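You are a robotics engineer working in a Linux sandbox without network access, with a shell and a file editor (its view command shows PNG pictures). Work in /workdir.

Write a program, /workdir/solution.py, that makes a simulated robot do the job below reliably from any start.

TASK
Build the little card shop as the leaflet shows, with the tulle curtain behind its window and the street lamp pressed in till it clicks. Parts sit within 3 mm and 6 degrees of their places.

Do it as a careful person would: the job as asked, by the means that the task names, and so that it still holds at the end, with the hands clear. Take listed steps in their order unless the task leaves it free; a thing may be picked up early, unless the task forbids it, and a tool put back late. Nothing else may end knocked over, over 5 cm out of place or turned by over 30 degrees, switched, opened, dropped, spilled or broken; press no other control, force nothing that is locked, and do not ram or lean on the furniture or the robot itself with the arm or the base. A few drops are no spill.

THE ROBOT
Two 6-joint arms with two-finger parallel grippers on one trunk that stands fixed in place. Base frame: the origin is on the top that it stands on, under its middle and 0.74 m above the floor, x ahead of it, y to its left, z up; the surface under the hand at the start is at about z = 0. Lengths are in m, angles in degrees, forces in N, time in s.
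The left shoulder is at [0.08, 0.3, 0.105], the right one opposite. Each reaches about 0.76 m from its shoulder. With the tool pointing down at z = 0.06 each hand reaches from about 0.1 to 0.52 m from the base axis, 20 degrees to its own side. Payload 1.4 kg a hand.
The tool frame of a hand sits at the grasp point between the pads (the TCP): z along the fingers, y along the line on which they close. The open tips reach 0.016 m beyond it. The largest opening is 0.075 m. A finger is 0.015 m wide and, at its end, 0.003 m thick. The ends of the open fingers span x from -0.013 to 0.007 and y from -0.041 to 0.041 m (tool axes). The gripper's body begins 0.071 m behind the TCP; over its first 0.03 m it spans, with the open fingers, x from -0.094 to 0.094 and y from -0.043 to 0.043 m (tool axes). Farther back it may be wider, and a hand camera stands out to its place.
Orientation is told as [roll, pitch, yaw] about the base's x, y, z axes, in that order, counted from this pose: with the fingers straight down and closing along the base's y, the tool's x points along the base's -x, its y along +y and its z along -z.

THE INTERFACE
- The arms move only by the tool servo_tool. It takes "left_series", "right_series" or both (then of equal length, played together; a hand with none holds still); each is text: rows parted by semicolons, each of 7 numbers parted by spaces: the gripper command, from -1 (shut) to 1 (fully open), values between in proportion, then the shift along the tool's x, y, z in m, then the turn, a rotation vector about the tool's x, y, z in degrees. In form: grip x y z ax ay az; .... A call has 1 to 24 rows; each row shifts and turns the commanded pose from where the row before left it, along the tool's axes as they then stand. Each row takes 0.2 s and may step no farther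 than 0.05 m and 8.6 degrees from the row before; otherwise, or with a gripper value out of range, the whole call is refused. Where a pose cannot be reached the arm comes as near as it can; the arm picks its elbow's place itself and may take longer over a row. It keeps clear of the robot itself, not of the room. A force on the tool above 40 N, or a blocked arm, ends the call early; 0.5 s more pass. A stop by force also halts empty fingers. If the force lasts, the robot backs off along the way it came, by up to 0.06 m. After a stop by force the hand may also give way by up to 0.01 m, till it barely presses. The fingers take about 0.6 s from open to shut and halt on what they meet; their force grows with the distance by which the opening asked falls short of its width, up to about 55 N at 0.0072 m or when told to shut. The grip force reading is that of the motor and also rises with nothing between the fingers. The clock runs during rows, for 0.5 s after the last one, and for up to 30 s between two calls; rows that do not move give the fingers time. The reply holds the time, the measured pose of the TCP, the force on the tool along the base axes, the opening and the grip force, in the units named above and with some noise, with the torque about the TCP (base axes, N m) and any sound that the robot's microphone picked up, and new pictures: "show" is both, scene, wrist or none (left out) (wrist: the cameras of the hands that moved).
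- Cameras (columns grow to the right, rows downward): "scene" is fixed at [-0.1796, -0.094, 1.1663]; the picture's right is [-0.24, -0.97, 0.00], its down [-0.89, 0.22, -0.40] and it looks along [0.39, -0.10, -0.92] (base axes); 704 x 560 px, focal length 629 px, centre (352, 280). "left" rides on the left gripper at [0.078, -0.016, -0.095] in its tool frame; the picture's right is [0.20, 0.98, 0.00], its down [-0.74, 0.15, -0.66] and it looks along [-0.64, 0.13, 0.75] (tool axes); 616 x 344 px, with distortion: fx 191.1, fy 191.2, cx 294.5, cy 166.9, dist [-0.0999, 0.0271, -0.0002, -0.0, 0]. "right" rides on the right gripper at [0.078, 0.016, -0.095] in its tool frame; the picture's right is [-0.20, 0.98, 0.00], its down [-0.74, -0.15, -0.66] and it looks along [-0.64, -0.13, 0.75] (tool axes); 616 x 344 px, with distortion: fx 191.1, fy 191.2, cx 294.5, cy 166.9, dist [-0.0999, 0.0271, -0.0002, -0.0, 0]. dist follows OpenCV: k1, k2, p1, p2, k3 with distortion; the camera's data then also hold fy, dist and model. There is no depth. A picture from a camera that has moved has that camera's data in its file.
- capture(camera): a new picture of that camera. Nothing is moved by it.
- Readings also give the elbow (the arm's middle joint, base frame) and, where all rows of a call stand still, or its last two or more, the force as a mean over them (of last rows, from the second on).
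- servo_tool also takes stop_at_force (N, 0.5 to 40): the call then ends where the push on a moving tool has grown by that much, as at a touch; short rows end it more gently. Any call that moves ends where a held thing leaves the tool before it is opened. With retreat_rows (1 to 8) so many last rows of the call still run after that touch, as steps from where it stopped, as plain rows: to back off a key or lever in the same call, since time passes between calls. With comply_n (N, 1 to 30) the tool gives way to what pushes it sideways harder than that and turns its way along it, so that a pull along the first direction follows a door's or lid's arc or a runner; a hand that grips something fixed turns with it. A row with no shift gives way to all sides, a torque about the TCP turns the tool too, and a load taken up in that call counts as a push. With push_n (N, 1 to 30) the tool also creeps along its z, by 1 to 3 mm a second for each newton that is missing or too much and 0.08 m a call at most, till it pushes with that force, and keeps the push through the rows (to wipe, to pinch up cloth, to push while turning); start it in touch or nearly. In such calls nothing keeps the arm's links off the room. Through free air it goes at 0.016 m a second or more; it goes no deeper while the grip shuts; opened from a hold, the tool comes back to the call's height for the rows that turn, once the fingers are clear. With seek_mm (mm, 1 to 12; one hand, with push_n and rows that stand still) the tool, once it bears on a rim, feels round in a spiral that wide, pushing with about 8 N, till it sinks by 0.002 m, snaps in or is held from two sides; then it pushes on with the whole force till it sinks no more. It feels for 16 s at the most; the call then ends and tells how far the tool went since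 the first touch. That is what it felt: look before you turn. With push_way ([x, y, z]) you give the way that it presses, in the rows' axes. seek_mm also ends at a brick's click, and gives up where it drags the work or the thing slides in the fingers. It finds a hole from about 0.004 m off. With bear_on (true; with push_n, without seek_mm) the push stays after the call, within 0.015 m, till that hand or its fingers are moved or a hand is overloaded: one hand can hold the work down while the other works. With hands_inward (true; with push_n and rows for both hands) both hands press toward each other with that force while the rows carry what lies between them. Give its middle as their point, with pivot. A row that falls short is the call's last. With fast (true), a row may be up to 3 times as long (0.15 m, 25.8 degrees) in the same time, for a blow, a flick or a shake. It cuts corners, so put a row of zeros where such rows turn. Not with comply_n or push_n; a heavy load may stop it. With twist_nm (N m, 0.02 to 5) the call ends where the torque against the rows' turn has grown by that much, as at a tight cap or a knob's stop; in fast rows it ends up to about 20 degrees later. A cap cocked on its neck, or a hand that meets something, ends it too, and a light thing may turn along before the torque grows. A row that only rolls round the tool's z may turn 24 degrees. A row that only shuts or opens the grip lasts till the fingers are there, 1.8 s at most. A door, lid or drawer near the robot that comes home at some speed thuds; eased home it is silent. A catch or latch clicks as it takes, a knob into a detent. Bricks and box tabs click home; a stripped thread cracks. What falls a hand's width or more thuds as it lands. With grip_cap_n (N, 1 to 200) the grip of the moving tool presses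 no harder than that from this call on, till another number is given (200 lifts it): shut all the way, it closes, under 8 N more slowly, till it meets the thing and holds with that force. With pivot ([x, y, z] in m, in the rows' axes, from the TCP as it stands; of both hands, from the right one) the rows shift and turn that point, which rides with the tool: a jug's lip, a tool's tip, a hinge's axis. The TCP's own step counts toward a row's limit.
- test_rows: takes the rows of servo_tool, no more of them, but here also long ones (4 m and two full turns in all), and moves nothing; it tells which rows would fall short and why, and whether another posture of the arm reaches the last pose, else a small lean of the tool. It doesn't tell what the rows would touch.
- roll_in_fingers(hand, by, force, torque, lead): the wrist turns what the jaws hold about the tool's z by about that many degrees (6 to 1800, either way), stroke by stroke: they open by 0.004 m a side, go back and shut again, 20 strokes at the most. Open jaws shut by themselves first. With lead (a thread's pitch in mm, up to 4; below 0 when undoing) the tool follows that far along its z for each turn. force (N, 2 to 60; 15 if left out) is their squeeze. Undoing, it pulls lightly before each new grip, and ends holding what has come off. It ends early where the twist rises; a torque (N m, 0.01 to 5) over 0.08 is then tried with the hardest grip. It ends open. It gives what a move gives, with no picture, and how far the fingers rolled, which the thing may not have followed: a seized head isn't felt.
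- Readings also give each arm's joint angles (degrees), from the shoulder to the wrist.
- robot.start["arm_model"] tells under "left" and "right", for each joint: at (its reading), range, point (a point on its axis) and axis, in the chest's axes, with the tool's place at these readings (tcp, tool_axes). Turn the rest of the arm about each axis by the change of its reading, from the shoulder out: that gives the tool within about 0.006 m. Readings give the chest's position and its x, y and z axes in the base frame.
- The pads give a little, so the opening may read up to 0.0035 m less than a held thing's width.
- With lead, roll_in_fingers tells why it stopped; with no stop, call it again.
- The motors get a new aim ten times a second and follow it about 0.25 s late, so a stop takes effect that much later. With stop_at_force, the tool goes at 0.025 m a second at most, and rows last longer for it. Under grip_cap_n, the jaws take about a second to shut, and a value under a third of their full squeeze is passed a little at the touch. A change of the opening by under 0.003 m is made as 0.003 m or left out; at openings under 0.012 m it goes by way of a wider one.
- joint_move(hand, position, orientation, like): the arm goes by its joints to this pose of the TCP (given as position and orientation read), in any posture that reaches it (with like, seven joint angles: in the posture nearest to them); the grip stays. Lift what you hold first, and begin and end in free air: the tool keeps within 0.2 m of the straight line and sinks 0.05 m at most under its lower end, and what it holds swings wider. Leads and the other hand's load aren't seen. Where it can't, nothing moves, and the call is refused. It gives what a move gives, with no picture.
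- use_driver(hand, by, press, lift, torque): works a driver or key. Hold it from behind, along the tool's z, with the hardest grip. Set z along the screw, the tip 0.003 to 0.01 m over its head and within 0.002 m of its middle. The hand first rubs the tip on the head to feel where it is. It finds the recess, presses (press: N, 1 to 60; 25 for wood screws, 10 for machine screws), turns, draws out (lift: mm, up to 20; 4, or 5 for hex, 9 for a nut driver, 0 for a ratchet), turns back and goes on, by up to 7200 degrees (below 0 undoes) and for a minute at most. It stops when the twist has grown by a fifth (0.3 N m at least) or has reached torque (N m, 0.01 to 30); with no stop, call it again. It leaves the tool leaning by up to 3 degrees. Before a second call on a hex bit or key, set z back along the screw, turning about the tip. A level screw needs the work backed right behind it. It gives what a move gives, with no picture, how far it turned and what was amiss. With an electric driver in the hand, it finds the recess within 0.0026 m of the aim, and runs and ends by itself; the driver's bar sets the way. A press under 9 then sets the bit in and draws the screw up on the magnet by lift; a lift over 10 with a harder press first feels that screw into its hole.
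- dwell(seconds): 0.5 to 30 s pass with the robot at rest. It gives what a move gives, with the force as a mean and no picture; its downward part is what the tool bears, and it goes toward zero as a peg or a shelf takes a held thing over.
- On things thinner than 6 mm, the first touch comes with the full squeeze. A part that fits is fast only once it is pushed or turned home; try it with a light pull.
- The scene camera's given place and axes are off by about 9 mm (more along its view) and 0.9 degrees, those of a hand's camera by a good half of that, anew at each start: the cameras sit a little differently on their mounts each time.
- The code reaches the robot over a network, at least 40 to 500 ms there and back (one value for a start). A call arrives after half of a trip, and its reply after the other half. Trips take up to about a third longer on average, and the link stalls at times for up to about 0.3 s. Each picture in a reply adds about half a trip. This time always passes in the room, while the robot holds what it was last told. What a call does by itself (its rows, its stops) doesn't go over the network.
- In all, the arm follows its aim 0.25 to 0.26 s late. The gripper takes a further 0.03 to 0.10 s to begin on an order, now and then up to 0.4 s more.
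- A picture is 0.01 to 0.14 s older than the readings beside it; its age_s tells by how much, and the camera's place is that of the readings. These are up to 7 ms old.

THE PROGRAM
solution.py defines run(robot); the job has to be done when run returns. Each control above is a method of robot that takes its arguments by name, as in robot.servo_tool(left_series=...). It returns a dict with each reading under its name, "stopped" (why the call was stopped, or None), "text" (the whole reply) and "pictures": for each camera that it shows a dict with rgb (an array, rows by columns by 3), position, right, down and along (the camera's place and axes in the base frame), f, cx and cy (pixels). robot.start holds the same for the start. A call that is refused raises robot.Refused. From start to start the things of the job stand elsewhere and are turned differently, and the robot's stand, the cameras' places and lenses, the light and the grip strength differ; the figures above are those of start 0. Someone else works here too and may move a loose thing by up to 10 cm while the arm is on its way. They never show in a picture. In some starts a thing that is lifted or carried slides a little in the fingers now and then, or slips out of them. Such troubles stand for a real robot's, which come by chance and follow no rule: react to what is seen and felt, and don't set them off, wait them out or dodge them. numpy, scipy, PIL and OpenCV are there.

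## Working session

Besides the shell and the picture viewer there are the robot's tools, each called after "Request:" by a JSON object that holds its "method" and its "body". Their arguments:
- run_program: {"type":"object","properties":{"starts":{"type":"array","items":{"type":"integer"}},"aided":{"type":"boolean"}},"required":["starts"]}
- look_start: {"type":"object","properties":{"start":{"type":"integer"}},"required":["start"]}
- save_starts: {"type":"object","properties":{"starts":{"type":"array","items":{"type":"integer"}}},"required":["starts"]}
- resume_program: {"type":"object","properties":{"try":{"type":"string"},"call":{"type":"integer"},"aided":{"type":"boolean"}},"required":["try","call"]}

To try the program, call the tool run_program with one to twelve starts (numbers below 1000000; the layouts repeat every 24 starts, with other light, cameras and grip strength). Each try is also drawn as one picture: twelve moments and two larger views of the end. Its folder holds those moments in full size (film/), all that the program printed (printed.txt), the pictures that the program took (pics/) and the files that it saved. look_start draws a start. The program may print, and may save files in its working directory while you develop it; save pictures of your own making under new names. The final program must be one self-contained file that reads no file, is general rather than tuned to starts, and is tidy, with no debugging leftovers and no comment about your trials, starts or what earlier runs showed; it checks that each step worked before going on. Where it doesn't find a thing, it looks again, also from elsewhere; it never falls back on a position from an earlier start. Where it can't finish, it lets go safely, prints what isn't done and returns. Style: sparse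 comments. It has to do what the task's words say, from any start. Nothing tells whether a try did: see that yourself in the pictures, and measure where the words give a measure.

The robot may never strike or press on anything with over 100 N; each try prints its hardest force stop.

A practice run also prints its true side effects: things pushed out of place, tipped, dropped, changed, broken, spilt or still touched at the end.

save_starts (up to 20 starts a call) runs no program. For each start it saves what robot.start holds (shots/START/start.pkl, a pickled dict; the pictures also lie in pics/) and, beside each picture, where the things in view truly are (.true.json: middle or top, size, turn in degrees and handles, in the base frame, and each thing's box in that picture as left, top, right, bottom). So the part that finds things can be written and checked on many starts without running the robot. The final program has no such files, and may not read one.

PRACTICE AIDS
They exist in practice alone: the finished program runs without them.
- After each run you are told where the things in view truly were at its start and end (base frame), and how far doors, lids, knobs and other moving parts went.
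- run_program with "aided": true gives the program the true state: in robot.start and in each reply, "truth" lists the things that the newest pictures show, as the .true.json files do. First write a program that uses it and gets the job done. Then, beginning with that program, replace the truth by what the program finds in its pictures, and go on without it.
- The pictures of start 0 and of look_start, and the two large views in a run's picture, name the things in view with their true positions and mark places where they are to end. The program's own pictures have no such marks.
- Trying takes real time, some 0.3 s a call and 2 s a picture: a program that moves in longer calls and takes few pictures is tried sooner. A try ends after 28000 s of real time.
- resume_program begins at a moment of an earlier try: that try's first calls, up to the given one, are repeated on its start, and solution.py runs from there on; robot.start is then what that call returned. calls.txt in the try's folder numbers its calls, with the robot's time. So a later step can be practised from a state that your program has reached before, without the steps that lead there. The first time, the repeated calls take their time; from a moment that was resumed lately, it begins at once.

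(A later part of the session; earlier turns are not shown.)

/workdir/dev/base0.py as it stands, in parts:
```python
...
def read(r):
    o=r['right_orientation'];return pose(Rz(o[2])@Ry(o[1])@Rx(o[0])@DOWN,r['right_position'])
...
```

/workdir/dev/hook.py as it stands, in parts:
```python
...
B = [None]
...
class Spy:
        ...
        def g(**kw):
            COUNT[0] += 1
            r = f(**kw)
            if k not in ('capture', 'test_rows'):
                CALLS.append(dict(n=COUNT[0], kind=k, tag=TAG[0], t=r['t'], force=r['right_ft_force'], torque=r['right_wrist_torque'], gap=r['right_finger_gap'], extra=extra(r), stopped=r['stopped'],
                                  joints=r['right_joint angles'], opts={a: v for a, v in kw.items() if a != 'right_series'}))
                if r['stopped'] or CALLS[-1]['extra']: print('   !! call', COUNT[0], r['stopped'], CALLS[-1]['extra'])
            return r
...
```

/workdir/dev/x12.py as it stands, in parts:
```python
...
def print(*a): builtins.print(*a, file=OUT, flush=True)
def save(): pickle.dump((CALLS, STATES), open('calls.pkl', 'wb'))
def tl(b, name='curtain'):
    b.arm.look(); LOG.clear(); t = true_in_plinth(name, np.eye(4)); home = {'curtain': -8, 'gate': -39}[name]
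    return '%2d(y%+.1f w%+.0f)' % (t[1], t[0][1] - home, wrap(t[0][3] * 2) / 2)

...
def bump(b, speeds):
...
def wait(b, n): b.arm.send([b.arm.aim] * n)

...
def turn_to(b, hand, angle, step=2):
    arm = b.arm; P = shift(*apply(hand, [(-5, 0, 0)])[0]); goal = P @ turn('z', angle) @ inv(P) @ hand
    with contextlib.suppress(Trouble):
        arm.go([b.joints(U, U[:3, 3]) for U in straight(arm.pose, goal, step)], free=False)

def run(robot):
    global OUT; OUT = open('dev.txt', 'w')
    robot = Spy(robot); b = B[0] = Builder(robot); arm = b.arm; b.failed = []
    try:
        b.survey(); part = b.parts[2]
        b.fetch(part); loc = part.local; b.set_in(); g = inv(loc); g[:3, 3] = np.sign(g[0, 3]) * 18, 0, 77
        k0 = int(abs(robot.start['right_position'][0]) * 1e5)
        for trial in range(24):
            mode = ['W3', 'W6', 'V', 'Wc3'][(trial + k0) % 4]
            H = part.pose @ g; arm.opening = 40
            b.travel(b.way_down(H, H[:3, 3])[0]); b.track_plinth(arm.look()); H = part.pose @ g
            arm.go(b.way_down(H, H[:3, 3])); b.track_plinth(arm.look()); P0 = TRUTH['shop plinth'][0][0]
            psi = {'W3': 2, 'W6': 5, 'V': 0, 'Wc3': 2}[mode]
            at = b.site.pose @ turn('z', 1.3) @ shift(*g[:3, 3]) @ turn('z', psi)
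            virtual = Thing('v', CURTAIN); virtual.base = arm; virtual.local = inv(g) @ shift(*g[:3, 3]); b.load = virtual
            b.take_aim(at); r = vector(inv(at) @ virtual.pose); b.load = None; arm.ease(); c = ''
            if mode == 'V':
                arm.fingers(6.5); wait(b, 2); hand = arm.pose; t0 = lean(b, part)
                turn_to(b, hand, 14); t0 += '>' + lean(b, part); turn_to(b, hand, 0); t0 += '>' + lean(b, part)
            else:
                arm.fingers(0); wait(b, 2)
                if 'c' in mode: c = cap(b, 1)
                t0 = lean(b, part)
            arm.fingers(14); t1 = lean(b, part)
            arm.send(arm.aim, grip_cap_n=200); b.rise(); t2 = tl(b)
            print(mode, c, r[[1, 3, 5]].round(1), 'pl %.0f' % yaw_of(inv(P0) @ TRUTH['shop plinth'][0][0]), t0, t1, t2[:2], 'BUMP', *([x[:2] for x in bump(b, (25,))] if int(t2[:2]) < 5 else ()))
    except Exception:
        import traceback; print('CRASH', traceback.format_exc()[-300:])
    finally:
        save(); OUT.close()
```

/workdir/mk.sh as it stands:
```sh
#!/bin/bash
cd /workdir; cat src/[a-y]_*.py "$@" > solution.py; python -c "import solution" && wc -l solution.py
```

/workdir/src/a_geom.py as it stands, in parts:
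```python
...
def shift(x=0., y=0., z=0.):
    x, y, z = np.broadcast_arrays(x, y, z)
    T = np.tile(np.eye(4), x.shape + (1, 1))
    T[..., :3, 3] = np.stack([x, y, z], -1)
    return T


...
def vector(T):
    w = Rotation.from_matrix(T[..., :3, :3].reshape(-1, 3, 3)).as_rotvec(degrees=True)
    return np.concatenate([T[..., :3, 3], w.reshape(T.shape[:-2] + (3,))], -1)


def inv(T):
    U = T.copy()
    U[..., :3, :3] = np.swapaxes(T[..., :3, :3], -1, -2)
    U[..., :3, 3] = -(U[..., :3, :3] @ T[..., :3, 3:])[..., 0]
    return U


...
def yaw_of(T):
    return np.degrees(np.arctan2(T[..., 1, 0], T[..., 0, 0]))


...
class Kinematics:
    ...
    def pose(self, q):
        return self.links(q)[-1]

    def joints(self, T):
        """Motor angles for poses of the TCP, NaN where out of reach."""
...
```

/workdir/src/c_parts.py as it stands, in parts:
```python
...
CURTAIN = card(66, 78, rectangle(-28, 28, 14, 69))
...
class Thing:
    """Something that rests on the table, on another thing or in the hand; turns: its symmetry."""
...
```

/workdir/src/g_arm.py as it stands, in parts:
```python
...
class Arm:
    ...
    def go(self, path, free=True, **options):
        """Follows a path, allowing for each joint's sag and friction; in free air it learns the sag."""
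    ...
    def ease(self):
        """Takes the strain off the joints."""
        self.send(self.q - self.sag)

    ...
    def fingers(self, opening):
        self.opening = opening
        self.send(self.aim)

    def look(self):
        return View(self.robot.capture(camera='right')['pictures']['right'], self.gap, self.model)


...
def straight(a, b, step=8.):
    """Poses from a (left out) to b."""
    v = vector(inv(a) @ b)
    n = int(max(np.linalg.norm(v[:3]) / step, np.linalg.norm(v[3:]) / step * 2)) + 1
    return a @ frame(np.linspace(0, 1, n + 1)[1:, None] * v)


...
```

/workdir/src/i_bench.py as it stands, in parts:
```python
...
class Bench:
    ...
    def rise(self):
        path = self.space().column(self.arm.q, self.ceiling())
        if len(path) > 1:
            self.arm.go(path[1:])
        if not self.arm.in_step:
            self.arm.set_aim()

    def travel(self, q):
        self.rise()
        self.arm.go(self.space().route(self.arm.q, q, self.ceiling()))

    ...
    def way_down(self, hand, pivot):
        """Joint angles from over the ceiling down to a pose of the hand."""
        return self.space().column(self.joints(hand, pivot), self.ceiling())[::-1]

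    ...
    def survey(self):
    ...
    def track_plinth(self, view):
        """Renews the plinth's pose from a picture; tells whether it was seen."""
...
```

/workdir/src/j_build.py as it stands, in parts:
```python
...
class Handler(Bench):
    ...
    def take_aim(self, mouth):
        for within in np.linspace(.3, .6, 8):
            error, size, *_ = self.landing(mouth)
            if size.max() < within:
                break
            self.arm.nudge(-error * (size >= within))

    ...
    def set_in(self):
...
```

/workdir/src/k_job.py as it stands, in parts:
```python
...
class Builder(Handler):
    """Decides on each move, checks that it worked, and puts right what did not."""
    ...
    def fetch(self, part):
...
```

```bash
cd /workdir && python - <<'EOF'
s=open('dev/x12.py').read()
i=s.index('def run(robot)')
s=s[:i]+'''def run(robot):
    global OUT; OUT = open('dev.txt', 'w')
    robot = Spy(robot); b = B[0] = Builder(robot); arm = b.arm; b.failed = []
    try:
        b.survey(); part = b.parts[2]; b.wedge = lambda: None
        b.fetch(part); loc = part.local; b.set_in(); g = inv(loc); g[:3, 3] = np.sign(g[0, 3]) * 18, 0, 77
        k0 = int(abs(robot.start['right_position'][0]) * 1e5); t2 = '0'
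        for trial in range(28):
            mode = ['N1', 'N2', 'N3', 'N4'][(trial + k0) % 4]
            H = part.pose @ g; arm.opening = 40
            b.travel(b.way_down(H, H[:3, 3])[0]); b.track_plinth(arm.look()); H = part.pose @ g
            arm.go(b.way_down(H, H[:3, 3])); b.track_plinth(arm.look()); P0 = TRUTH['shop plinth'][0][0]
            if int(t2[:2]) < 8:
                arm.fingers(14); U = H @ shift(y=b.random.choice([-11, 11])); arm.go(b.joints(U, U[:3, 3]), free=False); arm.fingers(40); arm.go(b.joints(H, H[:3, 3]))
            at = b.site.pose @ shift(*g[:3, 3])
            virtual = Thing('v', CURTAIN); virtual.base = arm; virtual.local = inv(g) @ shift(*g[:3, 3]); b.load = virtual
            b.take_aim(at); r = vector(inv(at) @ virtual.pose); b.load = None; arm.ease(); c = ''
            if mode == 'N3': arm.fingers(0); arm.fingers(14)
            arm.fingers(5.5 if mode == 'N2' else 4.5)
            if mode == 'N4':
                hand = arm.pose; turn_to(b, hand, 14); c = tl(b); turn_to(b, hand, 0, 1.5)
            wait(b, 12); gap = arm.gap; t0 = tl(b)
            arm.fingers(14); t1 = tl(b)
            b.rise(); t2 = tl(b)
            print(mode, '%.1f' % gap, 'y%+.1f' % r[1], 'pl%.0f' % yaw_of(inv(P0) @ TRUTH['shop plinth'][0][0]), c, t0, t1[:2], t2[:2], *(['B', bump(b, (25,))[0][:2]] if int(t2[:2]) < 5 and mode > 'N2' else ()))
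    except Exception:
        import traceback; print('CRASH', traceback.format_exc()[-300:])
    finally:
        save(); OUT.close()
'''
open('dev/x13.py','w').write(s)
EOF
./mk.sh dev/hook.py dev/x13.py
```

```text
1932 solution.py
```

Request:
{"method": "run_program", "body": {"starts": [1,7,9], "aided": true}}

```text
start 1: the program ran to its end; ended at 1158 s after 769 calls; force stops 0; side effects: none; picture: runs/030_start1/film.png
truly, at the start (base frame, m): shop plinth middle [0.328, -0.378, 0.051], turned -7.0 degrees; striped rear wall middle [0.435, -0.175, 0.048], turned -90.0 degrees; short side wall middle [0.267, -0.215, 0.048], turned -90.0 degrees; short side wall middle [0.323, -0.135, 0.048], turned -90.0 degrees; shop front wall middle [0.379, -0.175, 0.048], turned -90.0 degrees; tulle curtain middle [0.211, -0.215, 0.045], turned -90.0 degrees; arched gate middle [0.21, -0.125, 0.04], turned -90.0 degrees; little dress form middle [0.085, -0.629, 0.035], turned -158.0 degrees; little shop counter middle [0.104, -0.511, 0.017], turned 31.0 degrees; little rose pot middle [0.164, -0.466, 0.016], turned -161.0 degrees; little rose pot middle [0.152, -0.688, 0.016], turned 151.0 degrees; lattice roof middle [0.307, -0.584, 0.023], turned -94.0 degrees; roof sign middle [0.266, -0.13, 0.024], turned -90.0 degrees; brick chimney middle [0.372, -0.759, 0.017], turned -132.0 degrees; little street lamp middle [0.235, -0.758, 0.038], turned 58.0 degrees; blue house page middle [0.37, 0.245, 0.005], turned -92.0 degrees
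truly, at the end (base frame, m): shop plinth middle [0.328, -0.378, 0.051], turned -6.0 degrees; striped rear wall middle [0.435, -0.175, 0.048], turned -90.0 degrees; short side wall middle [0.267, -0.215, 0.048], turned -90.0 degrees; short side wall middle [0.323, -0.135, 0.048], turned -90.0 degrees; shop front wall middle [0.379, -0.175, 0.048], turned -90.0 degrees; tulle curtain middle [0.353, -0.382, 0.046], turned 174.0 degrees; arched gate middle [0.21, -0.125, 0.04], turned -90.0 degrees; little dress form middle [0.085, -0.629, 0.035], turned -158.0 degrees; little shop counter middle [0.104, -0.511, 0.017], turned 31.0 degrees; little rose pot middle [0.164, -0.466, 0.016], turned -161.0 degrees; little rose pot middle [0.152, -0.688, 0.016], turned 151.0 degrees; lattice roof middle [0.307, -0.584, 0.023], turned -94.0 degrees; roof sign middle [0.266, -0.13, 0.024], turned -90.0 degrees; brick chimney middle [0.372, -0.759, 0.017], turned -132.0 degrees; little street lamp middle [0.235, -0.758, 0.038], turned 58.0 degrees; blue house page middle [0.37, 0.245, 0.005], turned -92.0 degrees

start 7: the program ran to its end; ended at 939 s after 734 calls; force stops 0; side effects: none; picture: runs/030_start7/film.png
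truly, at the start (base frame, m): shop plinth middle [0.277, -0.409, 0.051], turned -91.0 degrees; striped rear wall middle [0.441, -0.2, 0.048], turned -90.0 degrees; short side wall middle [0.273, -0.24, 0.048], turned -90.0 degrees; short side wall middle [0.329, -0.16, 0.048], turned -90.0 degrees; shop front wall middle [0.385, -0.2, 0.048], turned -90.0 degrees; tulle curtain middle [0.217, -0.24, 0.045], turned -90.0 degrees; arched gate middle [0.215, -0.15, 0.04], turned -90.0 degrees; little dress form middle [0.254, -0.595, 0.035], turned 125.0 degrees; little shop counter middle [0.142, -0.502, 0.017], turned -58.0 degrees; little rose pot middle [0.352, -0.561, 0.016], turned -112.0 degrees; little rose pot middle [0.399, -0.486, 0.016], turned -54.0 degrees; lattice roof middle [0.365, -0.708, 0.023], turned -90.0 degrees; roof sign middle [0.271, -0.155, 0.024], turned -90.0 degrees; brick chimney middle [0.058, -0.53, 0.017], turned 61.0 degrees; little street lamp middle [0.219, -0.68, 0.038], turned 113.0 degrees; blue house page middle [0.37, 0.245, 0.005], turned -92.0 degrees
truly, at the end (base frame, m): shop plinth middle [0.276, -0.41, 0.051], turned -86.0 degrees; striped rear wall middle [0.439, -0.2, 0.048], turned -90.0 degrees; short side wall middle [0.271, -0.24, 0.048], turned -90.0 degrees; short side wall middle [0.327, -0.16, 0.048], turned -90.0 degrees; shop front wall middle [0.385, -0.2, 0.048], turned -90.0 degrees; tulle curtain middle [0.264, -0.437, 0.046], turned 94.0 degrees; arched gate middle [0.215, -0.15, 0.04], turned -90.0 degrees; little dress form middle [0.254, -0.595, 0.035], turned 125.0 degrees; little shop counter middle [0.142, -0.502, 0.017], turned -58.0 degrees; little rose pot middle [0.352, -0.561, 0.016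], turned -112.0 degrees; little rose pot middle [0.399, -0.486, 0.016], turned -54.0 degrees; lattice roof middle [0.365, -0.708, 0.023], turned -90.0 degrees; roof sign middle [0.271, -0.155, 0.024], turned -90.0 degrees; brick chimney middle [0.058, -0.53, 0.017], turned 61.0 degrees; little street lamp middle [0.219, -0.68, 0.038], turned 113.0 degrees; blue house page middle [0.37, 0.245, 0.005], turned -92.0 degrees

start 9: the program ran to its end; ended at 988 s after 720 calls; force stops 0; side effects: none; picture: runs/030_start9/film.png
truly, at the start (base frame, m): shop plinth middle [0.214, -0.43, 0.051], turned 85.0 degrees; striped rear wall middle [0.422, -0.192, 0.048], turned -83.0 degrees; short side wall middle [0.26, -0.251, 0.048], turned -83.0 degrees; short side wall middle [0.306, -0.165, 0.048], turned -83.0 degrees; shop front wall middle [0.367, -0.199, 0.048], turned -83.0 degrees; tulle curtain middle [0.204, -0.258, 0.045], turned -83.0 degrees; arched gate middle [0.193, -0.168, 0.04], turned -83.0 degrees; little dress form middle [0.432, -0.353, 0.035], turned 96.0 degrees; little shop counter middle [0.253, -0.611, 0.017], turned 20.0 degrees; little rose pot middle [0.388, -0.504, 0.016], turned 126.0 degrees; little rose pot middle [0.193, -0.672, 0.016], turned -58.0 degrees; lattice roof middle [0.377, -0.656, 0.023], turned 96.0 degrees; roof sign middle [0.249, -0.167, 0.024], turned -83.0 degrees; brick chimney middle [0.106, -0.619, 0.017], turned 105.0 degrees; little street lamp middle [0.237, -0.72, 0.038], turned 117.0 degrees; blue house page middle [0.37, 0.245, 0.005], turned -92.0 degrees
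truly, at the end (base frame, m): shop plinth middle [0.22, -0.435, 0.051], turned 121.0 degrees; striped rear wall middle [0.422, -0.192, 0.048], turned -83.0 degrees; short side wall middle [0.26, -0.251, 0.048], turned -83.0 degrees; short side wall middle [0.306, -0.165, 0.048], turned -83.0 degrees; shop front wall middle [0.367, -0.199, 0.048], turned -83.0 degrees; tulle curtain middle [0.214, -0.409, 0.047], turned -59.0 degrees; arched gate middle [0.193, -0.168, 0.04], turned -83.0 degrees; little dress form middle [0.432, -0.353, 0.035], turned 96.0 degrees; little shop counter middle [0.253, -0.611, 0.017], turned 20.0 degrees; little rose pot middle [0.388, -0.504, 0.016], turned 126.0 degrees; little rose pot middle [0.193, -0.672, 0.016], turned -58.0 degrees; lattice roof middle [0.377, -0.656, 0.023], turned 96.0 degrees; roof sign middle [0.249, -0.167, 0.024], turned -83.0 degrees; brick chimney middle [0.106, -0.619, 0.017], turned 105.0 degrees; little street lamp middle [0.237, -0.72, 0.038], turned 117.0 degrees; blue house page middle [0.37, 0.245, 0.005], turned -92.0 degrees
```

```bash
cd /workdir; cat runs/030_start*/dev.txt | grep -v '!!' | sed 's/calls //; s/  */ /g; s/( */(/g' | sort -s -k1,1 | cut -c1-200
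```

```text
N1 4.2 y-0.3 pl0 0(y-0.9 w+0) 0 0
N1 4.8 y+0.2 pl0 3(y-0.9 w+0) 6 11
N1 5.1 y+0.1 pl0 0(y-0.9 w+0) 0 0
N1 5.1 y+0.3 pl0 0(y+0.0 w+0) 1 1
N1 5.1 y-0.6 pl-0 1(y+0.6 w+0) 5 11
N1 4.8 y-0.0 pl-0 0(y-0.4 w+0) 5 11
N1 5.1 y+0.1 pl-0 2(y-1.4 w+0) 5 11
N1 4.1 y-0.1 pl0 3(y+1.5 w+0) 7 11
N1 4.9 y+0.5 pl0 0(y+0.5 w+0) 4 11
N1 4.9 y+0.1 pl-0 0(y-0.5 w+0) 4 11
N1 4.7 y+0.1 pl0 1(y+0.1 w+0) 1 1
N1 4.9 y+0.6 pl0 0(y-0.9 w+0) 2 2
N1 4.9 y+0.4 pl0 0(y-0.9 w+0) 2 2
N1 4.9 y+0.6 pl0 1(y-0.4 w+0) 1 1
N1 4.0 y-0.3 pl0 1(y+0.5 w+0) 0 0
N1 5.0 y-0.8 pl0 2(y-0.6 w+0) 5 11
N1 5.3 y-0.2 pl0 1(y+1.2 w+0) 4 11
N1 4.6 y-0.1 pl-0 1(y-0.4 w+0) 1 1
N1 5.0 y-0.0 pl0 1(y+0.3 w+1) 5 11
N1 4.6 y+0.3 pl-0 2(y-1.6 w+0) 5 11
N1 4.0 y-0.1 pl0 3(y-2.5 w-1) 6 11
N2 6.6 y+0.3 pl0 1(y+0.1 w+0) 4 4
N2 5.4 y+0.1 pl0 0(y+0.1 w+0) 4 11
N2 6.0 y+0.0 pl0 0(y+0.1 w+0) 2 2
N2 6.3 y-0.3 pl0 2(y-1.0 w+0) 5 5
N2 6.6 y-0.5 pl-0 0(y-0.4 w+0) 4 11
N2 5.4 y-0.1 pl-0 0(y-0.4 w+0) 1 1
N2 6.3 y-0.1 pl-0 1(y+0.6 w+0) 2 2
N2 6.5 y+0.4 pl0 1(y-1.5 w+0) 1 1
N2 5.9 y-0.1 pl0 1(y-0.5 w+0) 4 11
N2 5.6 y+0.5 pl-0 1(y-1.5 w+0) 2 2
N2 5.6 y-0.3 pl0 0(y+0.1 w+0) 2 2
N2 5.8 y+0.0 pl0 0(y-0.9 w+0) 0 0
N2 5.6 y+0.2 pl0 0(y-0.9 w+0) 1 1
N2 5.6 y-0.6 pl0 0(y-0.4 w+0) 4 11
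N2 5.9 y+0.1 pl0 1(y+0.5 w+0) 4 11
N2 6.3 y-0.3 pl0 0(y+0.4 w+0) 0 0
N2 5.0 y-0.1 pl0 0(y-0.0 w+0) 4 4
N2 5.3 y+0.1 pl-0 1(y-0.4 w+0) 5 11
N2 5.9 y+0.3 pl0 2(y-0.7 w+0) 5 11
N2 5.0 y-0.0 pl-0 1(y-0.7 w+0) 4 11
N2 5.6 y-0.4 pl0 1(y-0.2 w+0) 0 0
N3 3.9 y-0.1 pl0 0(y-0.9 w+0) 4 11
N3 4.2 y-0.2 pl0 1(y+0.1 w+1) 1 1 B 0
N3 4.2 y-0.1 pl0 0(y-0.9 w+0) 1 1 B 0
N3 4.2 y+0.1 pl0 0(y+0.0 w+0) 5 11
N3 4.2 y+0.3 pl-0 0(y-0.4 w+0) 4 11
N3 4.2 y-0.2 pl-0 0(y+0.6 w+0) 0 0 B 0
N3 4.2 y-0.3 pl-0 0(y-0.4 w+0) 4 11
N3 4.1 y+0.2 pl0 0(y-0.5 w+0) 4 11
N3 4.1 y+0.3 pl0 0(y+0.5 w+0) 4 11
N3 4.1 y-0.1 pl-0 0(y-0.5 w+0) 1 1 B 1
N3 4.1 y+0.2 pl0 0(y+0.1 w+0) 4 4 B 11
N3 4.1 y+0.1 pl0 0(y-0.9 w+0) 4 1 B 11
N3 4.1 y+0.1 pl0 0(y+0.1 w+0) 4 11
N3 4.1 y+0.4 pl0 0(y-1.3 w+0) 5 11
N3 4.3 y-0.0 pl0 0(y+0.2 w+0) 4 3 B 4
N3 4.3 y-0.1 pl0 0(y+0.5 w+0) 1 1 B 0
N3 4.3 y+0.1 pl0 0(y-0.6 w+0) 4 11
N3 4.3 y-0.4 pl0 0(y+1.2 w+0) 4 11
N3 4.3 y-0.0 pl-0 1(y-0.4 w+0) 5 11
N3 4.3 y-0.2 pl0 0(y+0.6 w+0) 4 11
N3 4.3 y-0.2 pl-0 0(y-0.7 w+0) 4 11
N4 4.5 y+0.1 pl0 1(y+0.1 w+1) 2(y+1.1 w+1) 2 2 B 11
N4 4.5 y-0.2 pl0 0(y+0.1 w+1) 0(y+0.1 w+1) 0 0 B 11
N4 4.5 y-0.0 pl0 0(y+0.1 w+1) 1(y-1.0 w+1) 1 1 B 11
N4 4.5 y-0.3 pl1 1(y+0.6 w+1) 3(y+0.6 w+0) 6 11
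N4 4.5 y-0.1 pl-0 0(y-0.4 w+1) 0(y-0.4 w+1) 0 0 B 0
N4 4.5 y+0.2 pl-0 1(y-0.4 w+1) 2(y+0.6 w+1) 2 2 B 11
N4 4.5 y-0.1 pl-0 1(y+0.6 w+1) 1(y+0.6 w+1) 5 11
N4 4.5 y+0.6 pl0 2(y+1.5 w+1) 1(y+0.5 w+1) 5 11
N4 4.3 y+0.3 pl2 2(y+0.5 w+1) 1(y+0.5 w+1) 5 4 B 11
N4 4.3 y+0.2 pl1 1(y+0.1 w+1) 2(y+1.1 w+1) 5 11
N4 4.5 y+0.1 pl0 1(y+0.1 w+1) 1(y+0.1 w+1) 5 11
N4 4.3 y-0.1 pl0 1(y+0.1 w+1) 2(y+1.1 w+1) 5 11
N4 4.3 y+0.3 pl1 2(y+0.6 w+1) 3(y+0.7 w+1) 6 11
N4 4.3 y+0.1 pl1 2(y+1.2 w+1) 2(y+1.2 w+1) 1 1 B 11
N4 4.0 y-0.1 pl4 0(y+0.2 w+1) 0(y+0.5 w-1) 0 0 B 0
N4 5.6 y+0.2 pl11 0(y+0.4 w+1) 1(y-0.6 w-1) 2 11
N4 4.6 y-0.4 pl3 0(y-0.2 w+1) 0(y-0.0 w-1) 4 11
N4 5.3 y-0.5 pl3 1(y-0.7 w-1) 1(y-0.4 w-1) 1 1 B 11
N4 5.6 y-0.0 pl2 1(y+0.7 w+0) 0(y+0.6 w+0) 5 11
N4 4.3 y+0.0 pl5 0(y+1.1 w+1) 1(y-0.7 w-1) 5 11
N4 5.0 y-0.2 pl8 0(y-0.2 w+1) 0(y-1.1 w-1) 0 0 B 0
```

```bash
cd /workdir && python - <<'EOF'
s=open('dev/x13.py').read()
i=s.index('def run(robot)')
s=s[:i]+'''def slide(b, H, y, step=2.):
    arm = b.arm; goal = shift(*(y * b.plinth.pose[:3, 1])) @ H
    arm.go([b.joints(U, U[:3, 3]) for U in straight(arm.pose, goal, step)], free=False)
    return (arm.pose - H)[:3, 3] @ b.plinth.pose[:3, 1]

def run(robot):
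    global OUT; OUT = open('dev.txt', 'w')
    robot = Spy(robot); b = B[0] = Builder(robot); arm = b.arm; b.failed = []
    try:
        b.survey(); part = b.parts[2]; b.wedge = lambda: None
        b.fetch(part); loc = part.local; b.set_in(); g = inv(loc); g[:3, 3] = 0, 0, 86
        k0 = int(abs(robot.start['right_position'][0]) * 1e5); t2 = '0'
        for trial in range(21):
            mode = [1, 2, 3][(trial + k0) % 3]
            H = part.pose @ g; arm.opening = 40
            b.travel(b.way_down(H, H[:3, 3])[0]); b.track_plinth(arm.look()); H = part.pose @ g
            arm.go(b.way_down(H, H[:3, 3])); b.track_plinth(arm.look()); H = part.pose @ g
            arm.fingers(7); gap = arm.gap - .5
            y0 = slide(b, H, -(-.5 + 63 * .16 + gap / 2), 3); t0 = tl(b)
            want = -.5 + 63 * np.tan(np.radians(mode)) + gap / 2
            y1 = slide(b, H, want); t1 = tl(b)
            arm.fingers(16); t15 = tl(b)
            b.rise(); t2 = tl(b)
            print(mode, '%.1f' % gap, 'y%+.1f' % (y1 - want), t0, t1, t15[:2], t2, *(['B'] + bump(b, (12, 30)) if int(t2[:2]) < 6 else ()))
    except Exception:
        import traceback; print('CRASH', traceback.format_exc()[-300:])
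    finally:
        save(); OUT.close()
'''
open('dev/x14.py','w').write(s)
EOF
./mk.sh dev/hook.py dev/x14.py
```

```text
1931 solution.py
```

Request:
{"method": "run_program", "body": {"starts": [1,9], "aided": true}}

```text
start 1: the program ran to its end; ended at 684 s after 462 calls; force stops 0; side effects: none; picture: runs/031_start1/film.png
truly, at the start (base frame, m): shop plinth middle [0.328, -0.378, 0.051], turned -7.0 degrees; striped rear wall middle [0.435, -0.175, 0.048], turned -90.0 degrees; short side wall middle [0.267, -0.215, 0.048], turned -90.0 degrees; short side wall middle [0.323, -0.135, 0.048], turned -90.0 degrees; shop front wall middle [0.379, -0.175, 0.048], turned -90.0 degrees; tulle curtain middle [0.211, -0.215, 0.045], turned -90.0 degrees; arched gate middle [0.21, -0.125, 0.04], turned -90.0 degrees; little dress form middle [0.085, -0.629, 0.035], turned -158.0 degrees; little shop counter middle [0.104, -0.511, 0.017], turned 31.0 degrees; little rose pot middle [0.164, -0.466, 0.016], turned -161.0 degrees; little rose pot middle [0.152, -0.688, 0.016], turned 151.0 degrees; lattice roof middle [0.307, -0.584, 0.023], turned -94.0 degrees; roof sign middle [0.266, -0.13, 0.024], turned -90.0 degrees; brick chimney middle [0.372, -0.759, 0.017], turned -132.0 degrees; little street lamp middle [0.235, -0.758, 0.038], turned 58.0 degrees; blue house page middle [0.37, 0.245, 0.005], turned -92.0 degrees
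truly, at the end (base frame, m): shop plinth middle [0.328, -0.377, 0.051], turned -7.0 degrees; striped rear wall middle [0.435, -0.175, 0.048], turned -90.0 degrees; short side wall middle [0.267, -0.215, 0.048], turned -90.0 degrees; short side wall middle [0.323, -0.135, 0.048], turned -90.0 degrees; shop front wall middle [0.379, -0.175, 0.048], turned -90.0 degrees; tulle curtain middle [0.353, -0.382, 0.046], turned 173.0 degrees; arched gate middle [0.21, -0.125, 0.04], turned -90.0 degrees; little dress form middle [0.085, -0.629, 0.035], turned -158.0 degrees; little shop counter middle [0.104, -0.511, 0.017], turned 31.0 degrees; little rose pot middle [0.164, -0.466, 0.016], turned -161.0 degrees; little rose pot middle [0.152, -0.688, 0.016], turned 151.0 degrees; lattice roof middle [0.307, -0.584, 0.023], turned -94.0 degrees; roof sign middle [0.266, -0.13, 0.024], turned -90.0 degrees; brick chimney middle [0.372, -0.759, 0.017], turned -132.0 degrees; little street lamp middle [0.235, -0.758, 0.038], turned 58.0 degrees; blue house page middle [0.37, 0.245, 0.005], turned -92.0 degrees

start 9: the program ran to its end; ended at 727 s after 557 calls; force stops 0; side effects: none; picture: runs/031_start9/film.png
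truly, at the start (base frame, m): shop plinth middle [0.214, -0.43, 0.051], turned 85.0 degrees; striped rear wall middle [0.422, -0.192, 0.048], turned -83.0 degrees; short side wall middle [0.26, -0.251, 0.048], turned -83.0 degrees; short side wall middle [0.306, -0.165, 0.048], turned -83.0 degrees; shop front wall middle [0.367, -0.199, 0.048], turned -83.0 degrees; tulle curtain middle [0.204, -0.258, 0.045], turned -83.0 degrees; arched gate middle [0.193, -0.168, 0.04], turned -83.0 degrees; little dress form middle [0.432, -0.353, 0.035], turned 96.0 degrees; little shop counter middle [0.253, -0.611, 0.017], turned 20.0 degrees; little rose pot middle [0.388, -0.504, 0.016], turned 126.0 degrees; little rose pot middle [0.193, -0.672, 0.016], turned -58.0 degrees; lattice roof middle [0.377, -0.656, 0.023], turned 96.0 degrees; roof sign middle [0.249, -0.167, 0.024], turned -83.0 degrees; brick chimney middle [0.106, -0.619, 0.017], turned 105.0 degrees; little street lamp middle [0.237, -0.72, 0.038], turned 117.0 degrees; blue house page middle [0.37, 0.245, 0.005], turned -92.0 degrees
truly, at the end (base frame, m): shop plinth middle [0.268, -0.434, 0.051], turned 86.0 degrees; striped rear wall middle [0.422, -0.192, 0.048], turned -83.0 degrees; short side wall middle [0.26, -0.251, 0.048], turned -83.0 degrees; short side wall middle [0.306, -0.165, 0.048], turned -83.0 degrees; shop front wall middle [0.367, -0.199, 0.048], turned -83.0 degrees; tulle curtain middle [0.271, -0.408, 0.046], turned 86.0 degrees; arched gate middle [0.193, -0.168, 0.04], turned -83.0 degrees; little dress form middle [0.432, -0.353, 0.035], turned 96.0 degrees; little shop counter middle [0.253, -0.611, 0.017], turned 20.0 degrees; little rose pot middle [0.388, -0.504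, 0.016], turned 126.0 degrees; little rose pot middle [0.193, -0.672, 0.016], turned -58.0 degrees; lattice roof middle [0.377, -0.656, 0.023], turned 96.0 degrees; roof sign middle [0.249, -0.167, 0.024], turned -83.0 degrees; brick chimney middle [0.106, -0.619, 0.017], turned 105.0 degrees; little street lamp middle [0.237, -0.72, 0.038], turned 117.0 degrees; blue house page middle [0.37, 0.245, 0.005], turned -92.0 degrees
```

```bash
cd /workdir; cat runs/031_start*/dev.txt | grep -v '!!' | sed 's/calls //; s/  */ /g; s/( */(/g; s/ w+0//g' | sort -s -k1,1 | cut -c1-200
```

```text
1 5.5 y+1.9 10(y-5.9) 4(y+3.1) 9 11(y+6.1)
1 7.3 y+0.1 11(y-6.9) 1(y+1.1) 8 11(y+6.1)
1 7.0 y+1.0 10(y-5.9) 5(y+3.1) 9 11(y+6.1)
1 7.0 y+0.8 11(y-6.9) 0(y+1.0) 3 11(y-6.9)
1 5.8 y+1.1 11(y-5.9) 1(y+1.1) 3 11(y-6.9)
1 7.0 y+0.5 11(y-6.9) 1(y+1.0) 1 1(y+1.1) B 1(y+1.0) 1(y+0.0)
1 5.5 y+0.7 10(y-6.1) 1(y+1.0) 2 2(y+2.0) B 11(y+7.1) 11(y-7.1)
1 5.4 y-1.6 11(y-6.2) 1(y+1.8) 2 2(y+1.8) B 11(y+6.8) 11(y+6.8)
1 7.4 y-0.6 11(y-7.2) 0(y-0.2) 1 1(y+0.8) B 1(y+0.8) 0(y-0.2)
1 6.8 y-0.3 11(y-7.2) 1(y+0.8) 1 1(y+0.8) B 0(y-0.2) 0(y-0.2)
1 6.1 y-2.5 11(y-7.2) 2(y-1.2) 5 11(y-7.2)
1 7.1 y-1.0 11(y-7.1) 0(y+0.8) 2 11(y-7.1)
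1 6.8 y+0.3 11(y-6.2) 1(y+0.8) 8 11(y+6.8)
1 7.1 y-1.1 11(y-6.2) 0(y+0.8) 3 3(y+2.8) B 11(y+6.8) 11(y+6.8)
2 5.5 y-1.2 11(y-6.9) 0(y+0.1) 3 11(y-6.9)
2 7.3 y+0.9 11(y-6.9) 6(y+3.1) 9 11(y+6.1)
2 6.4 y+0.3 11(y-6.9) 1(y+1.1) 2 2(y+1.1) B 11(y+6.1) 11(y-6.9)
2 6.7 y+0.9 10(y-5.9) 6(y+4.1) 9 11(y+7.1)
2 6.4 y+1.3 11(y-5.9) 5(y+3.1) 9 11(y+7.1)
2 6.4 y-0.3 11(y-7.1) 1(y+1.0) 2 2(y+1.0) B 11(y+7.1) 11(y+7.1)
2 7.6 y-1.4 11(y-7.1) 0(y+0.0) 3 2(y-2.0) B 11(y+6.1) 11(y+6.1)
2 5.4 y-1.6 11(y-6.2) 0(y+0.8) 0 0(y+0.8) B 11(y+6.8) 11(y-6.2)
2 5.4 y-0.5 11(y-6.2) 1(y+1.8) 1 1(y+1.8) B 11(y-7.2) 11(y-7.2)
2 7.4 y-1.1 11(y-7.2) 0(y-0.2) 2 11(y+5.8)
2 6.1 y-0.4 11(y-7.2) 1(y+0.8) 1 1(y+0.8) B 11(y+6.8) 11(y-7.2)
2 6.4 y-1.6 11(y-7.2) 0(y+0.8) 3 11(y-7.2)
2 6.8 y-0.0 11(y-7.1) 2(y+0.8) 2 2(y+0.8) B 11(y+6.9) 11(y-7.1)
2 5.8 y-0.2 11(y-6.2) 2(y+1.8) 2 2(y+1.8) B 11(y+6.8) 11(y+6.8)
3 5.5 y+0.8 9(y-5.9) 6(y+4.1) 11 11(y+6.1)
3 7.6 y+1.0 11(y-6.9) 7(y+4.1) 10 11(y+6.1)
3 7.3 y-0.9 11(y-6.9) 6(y+3.1) 10 11(y+6.1)
3 7.3 y+0.8 11(y-6.9) 6(y+4.1) 10 11(y+7.1)
3 5.8 y+1.4 10(y-5.9) 6(y+3.1) 10 11(y+7.1)
3 7.3 y-1.2 11(y-6.9) 1(y+1.0) 8 11(y+7.1)
3 5.5 y+0.5 10(y-6.1) 5(y+3.1) 9 11(y+7.1)
3 5.4 y-0.2 11(y-6.2) 4(y+3.8) 9 11(y+6.8)
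3 7.4 y-0.9 11(y-7.2) 5(y+2.8) 9 11(y+5.8)
3 7.1 y+1.0 11(y-7.2) 7(y+3.8) 10 11(y+5.8)
3 6.8 y+0.3 11(y-7.2) 6(y+3.8) 10 11(y+6.8)
3 7.4 y-1.5 11(y-7.2) 1(y+0.8) 2 2(y+0.8) B 11(y+6.9) 11(y+6.9)
3 6.1 y-0.2 11(y-7.1) 5(y+2.8) 5 5(y+2.8) B 11(y+6.9) 11(y+6.8)
3 6.4 y-0.4 11(y-6.2) 5(y+2.8) 9 11(y+6.8)
```

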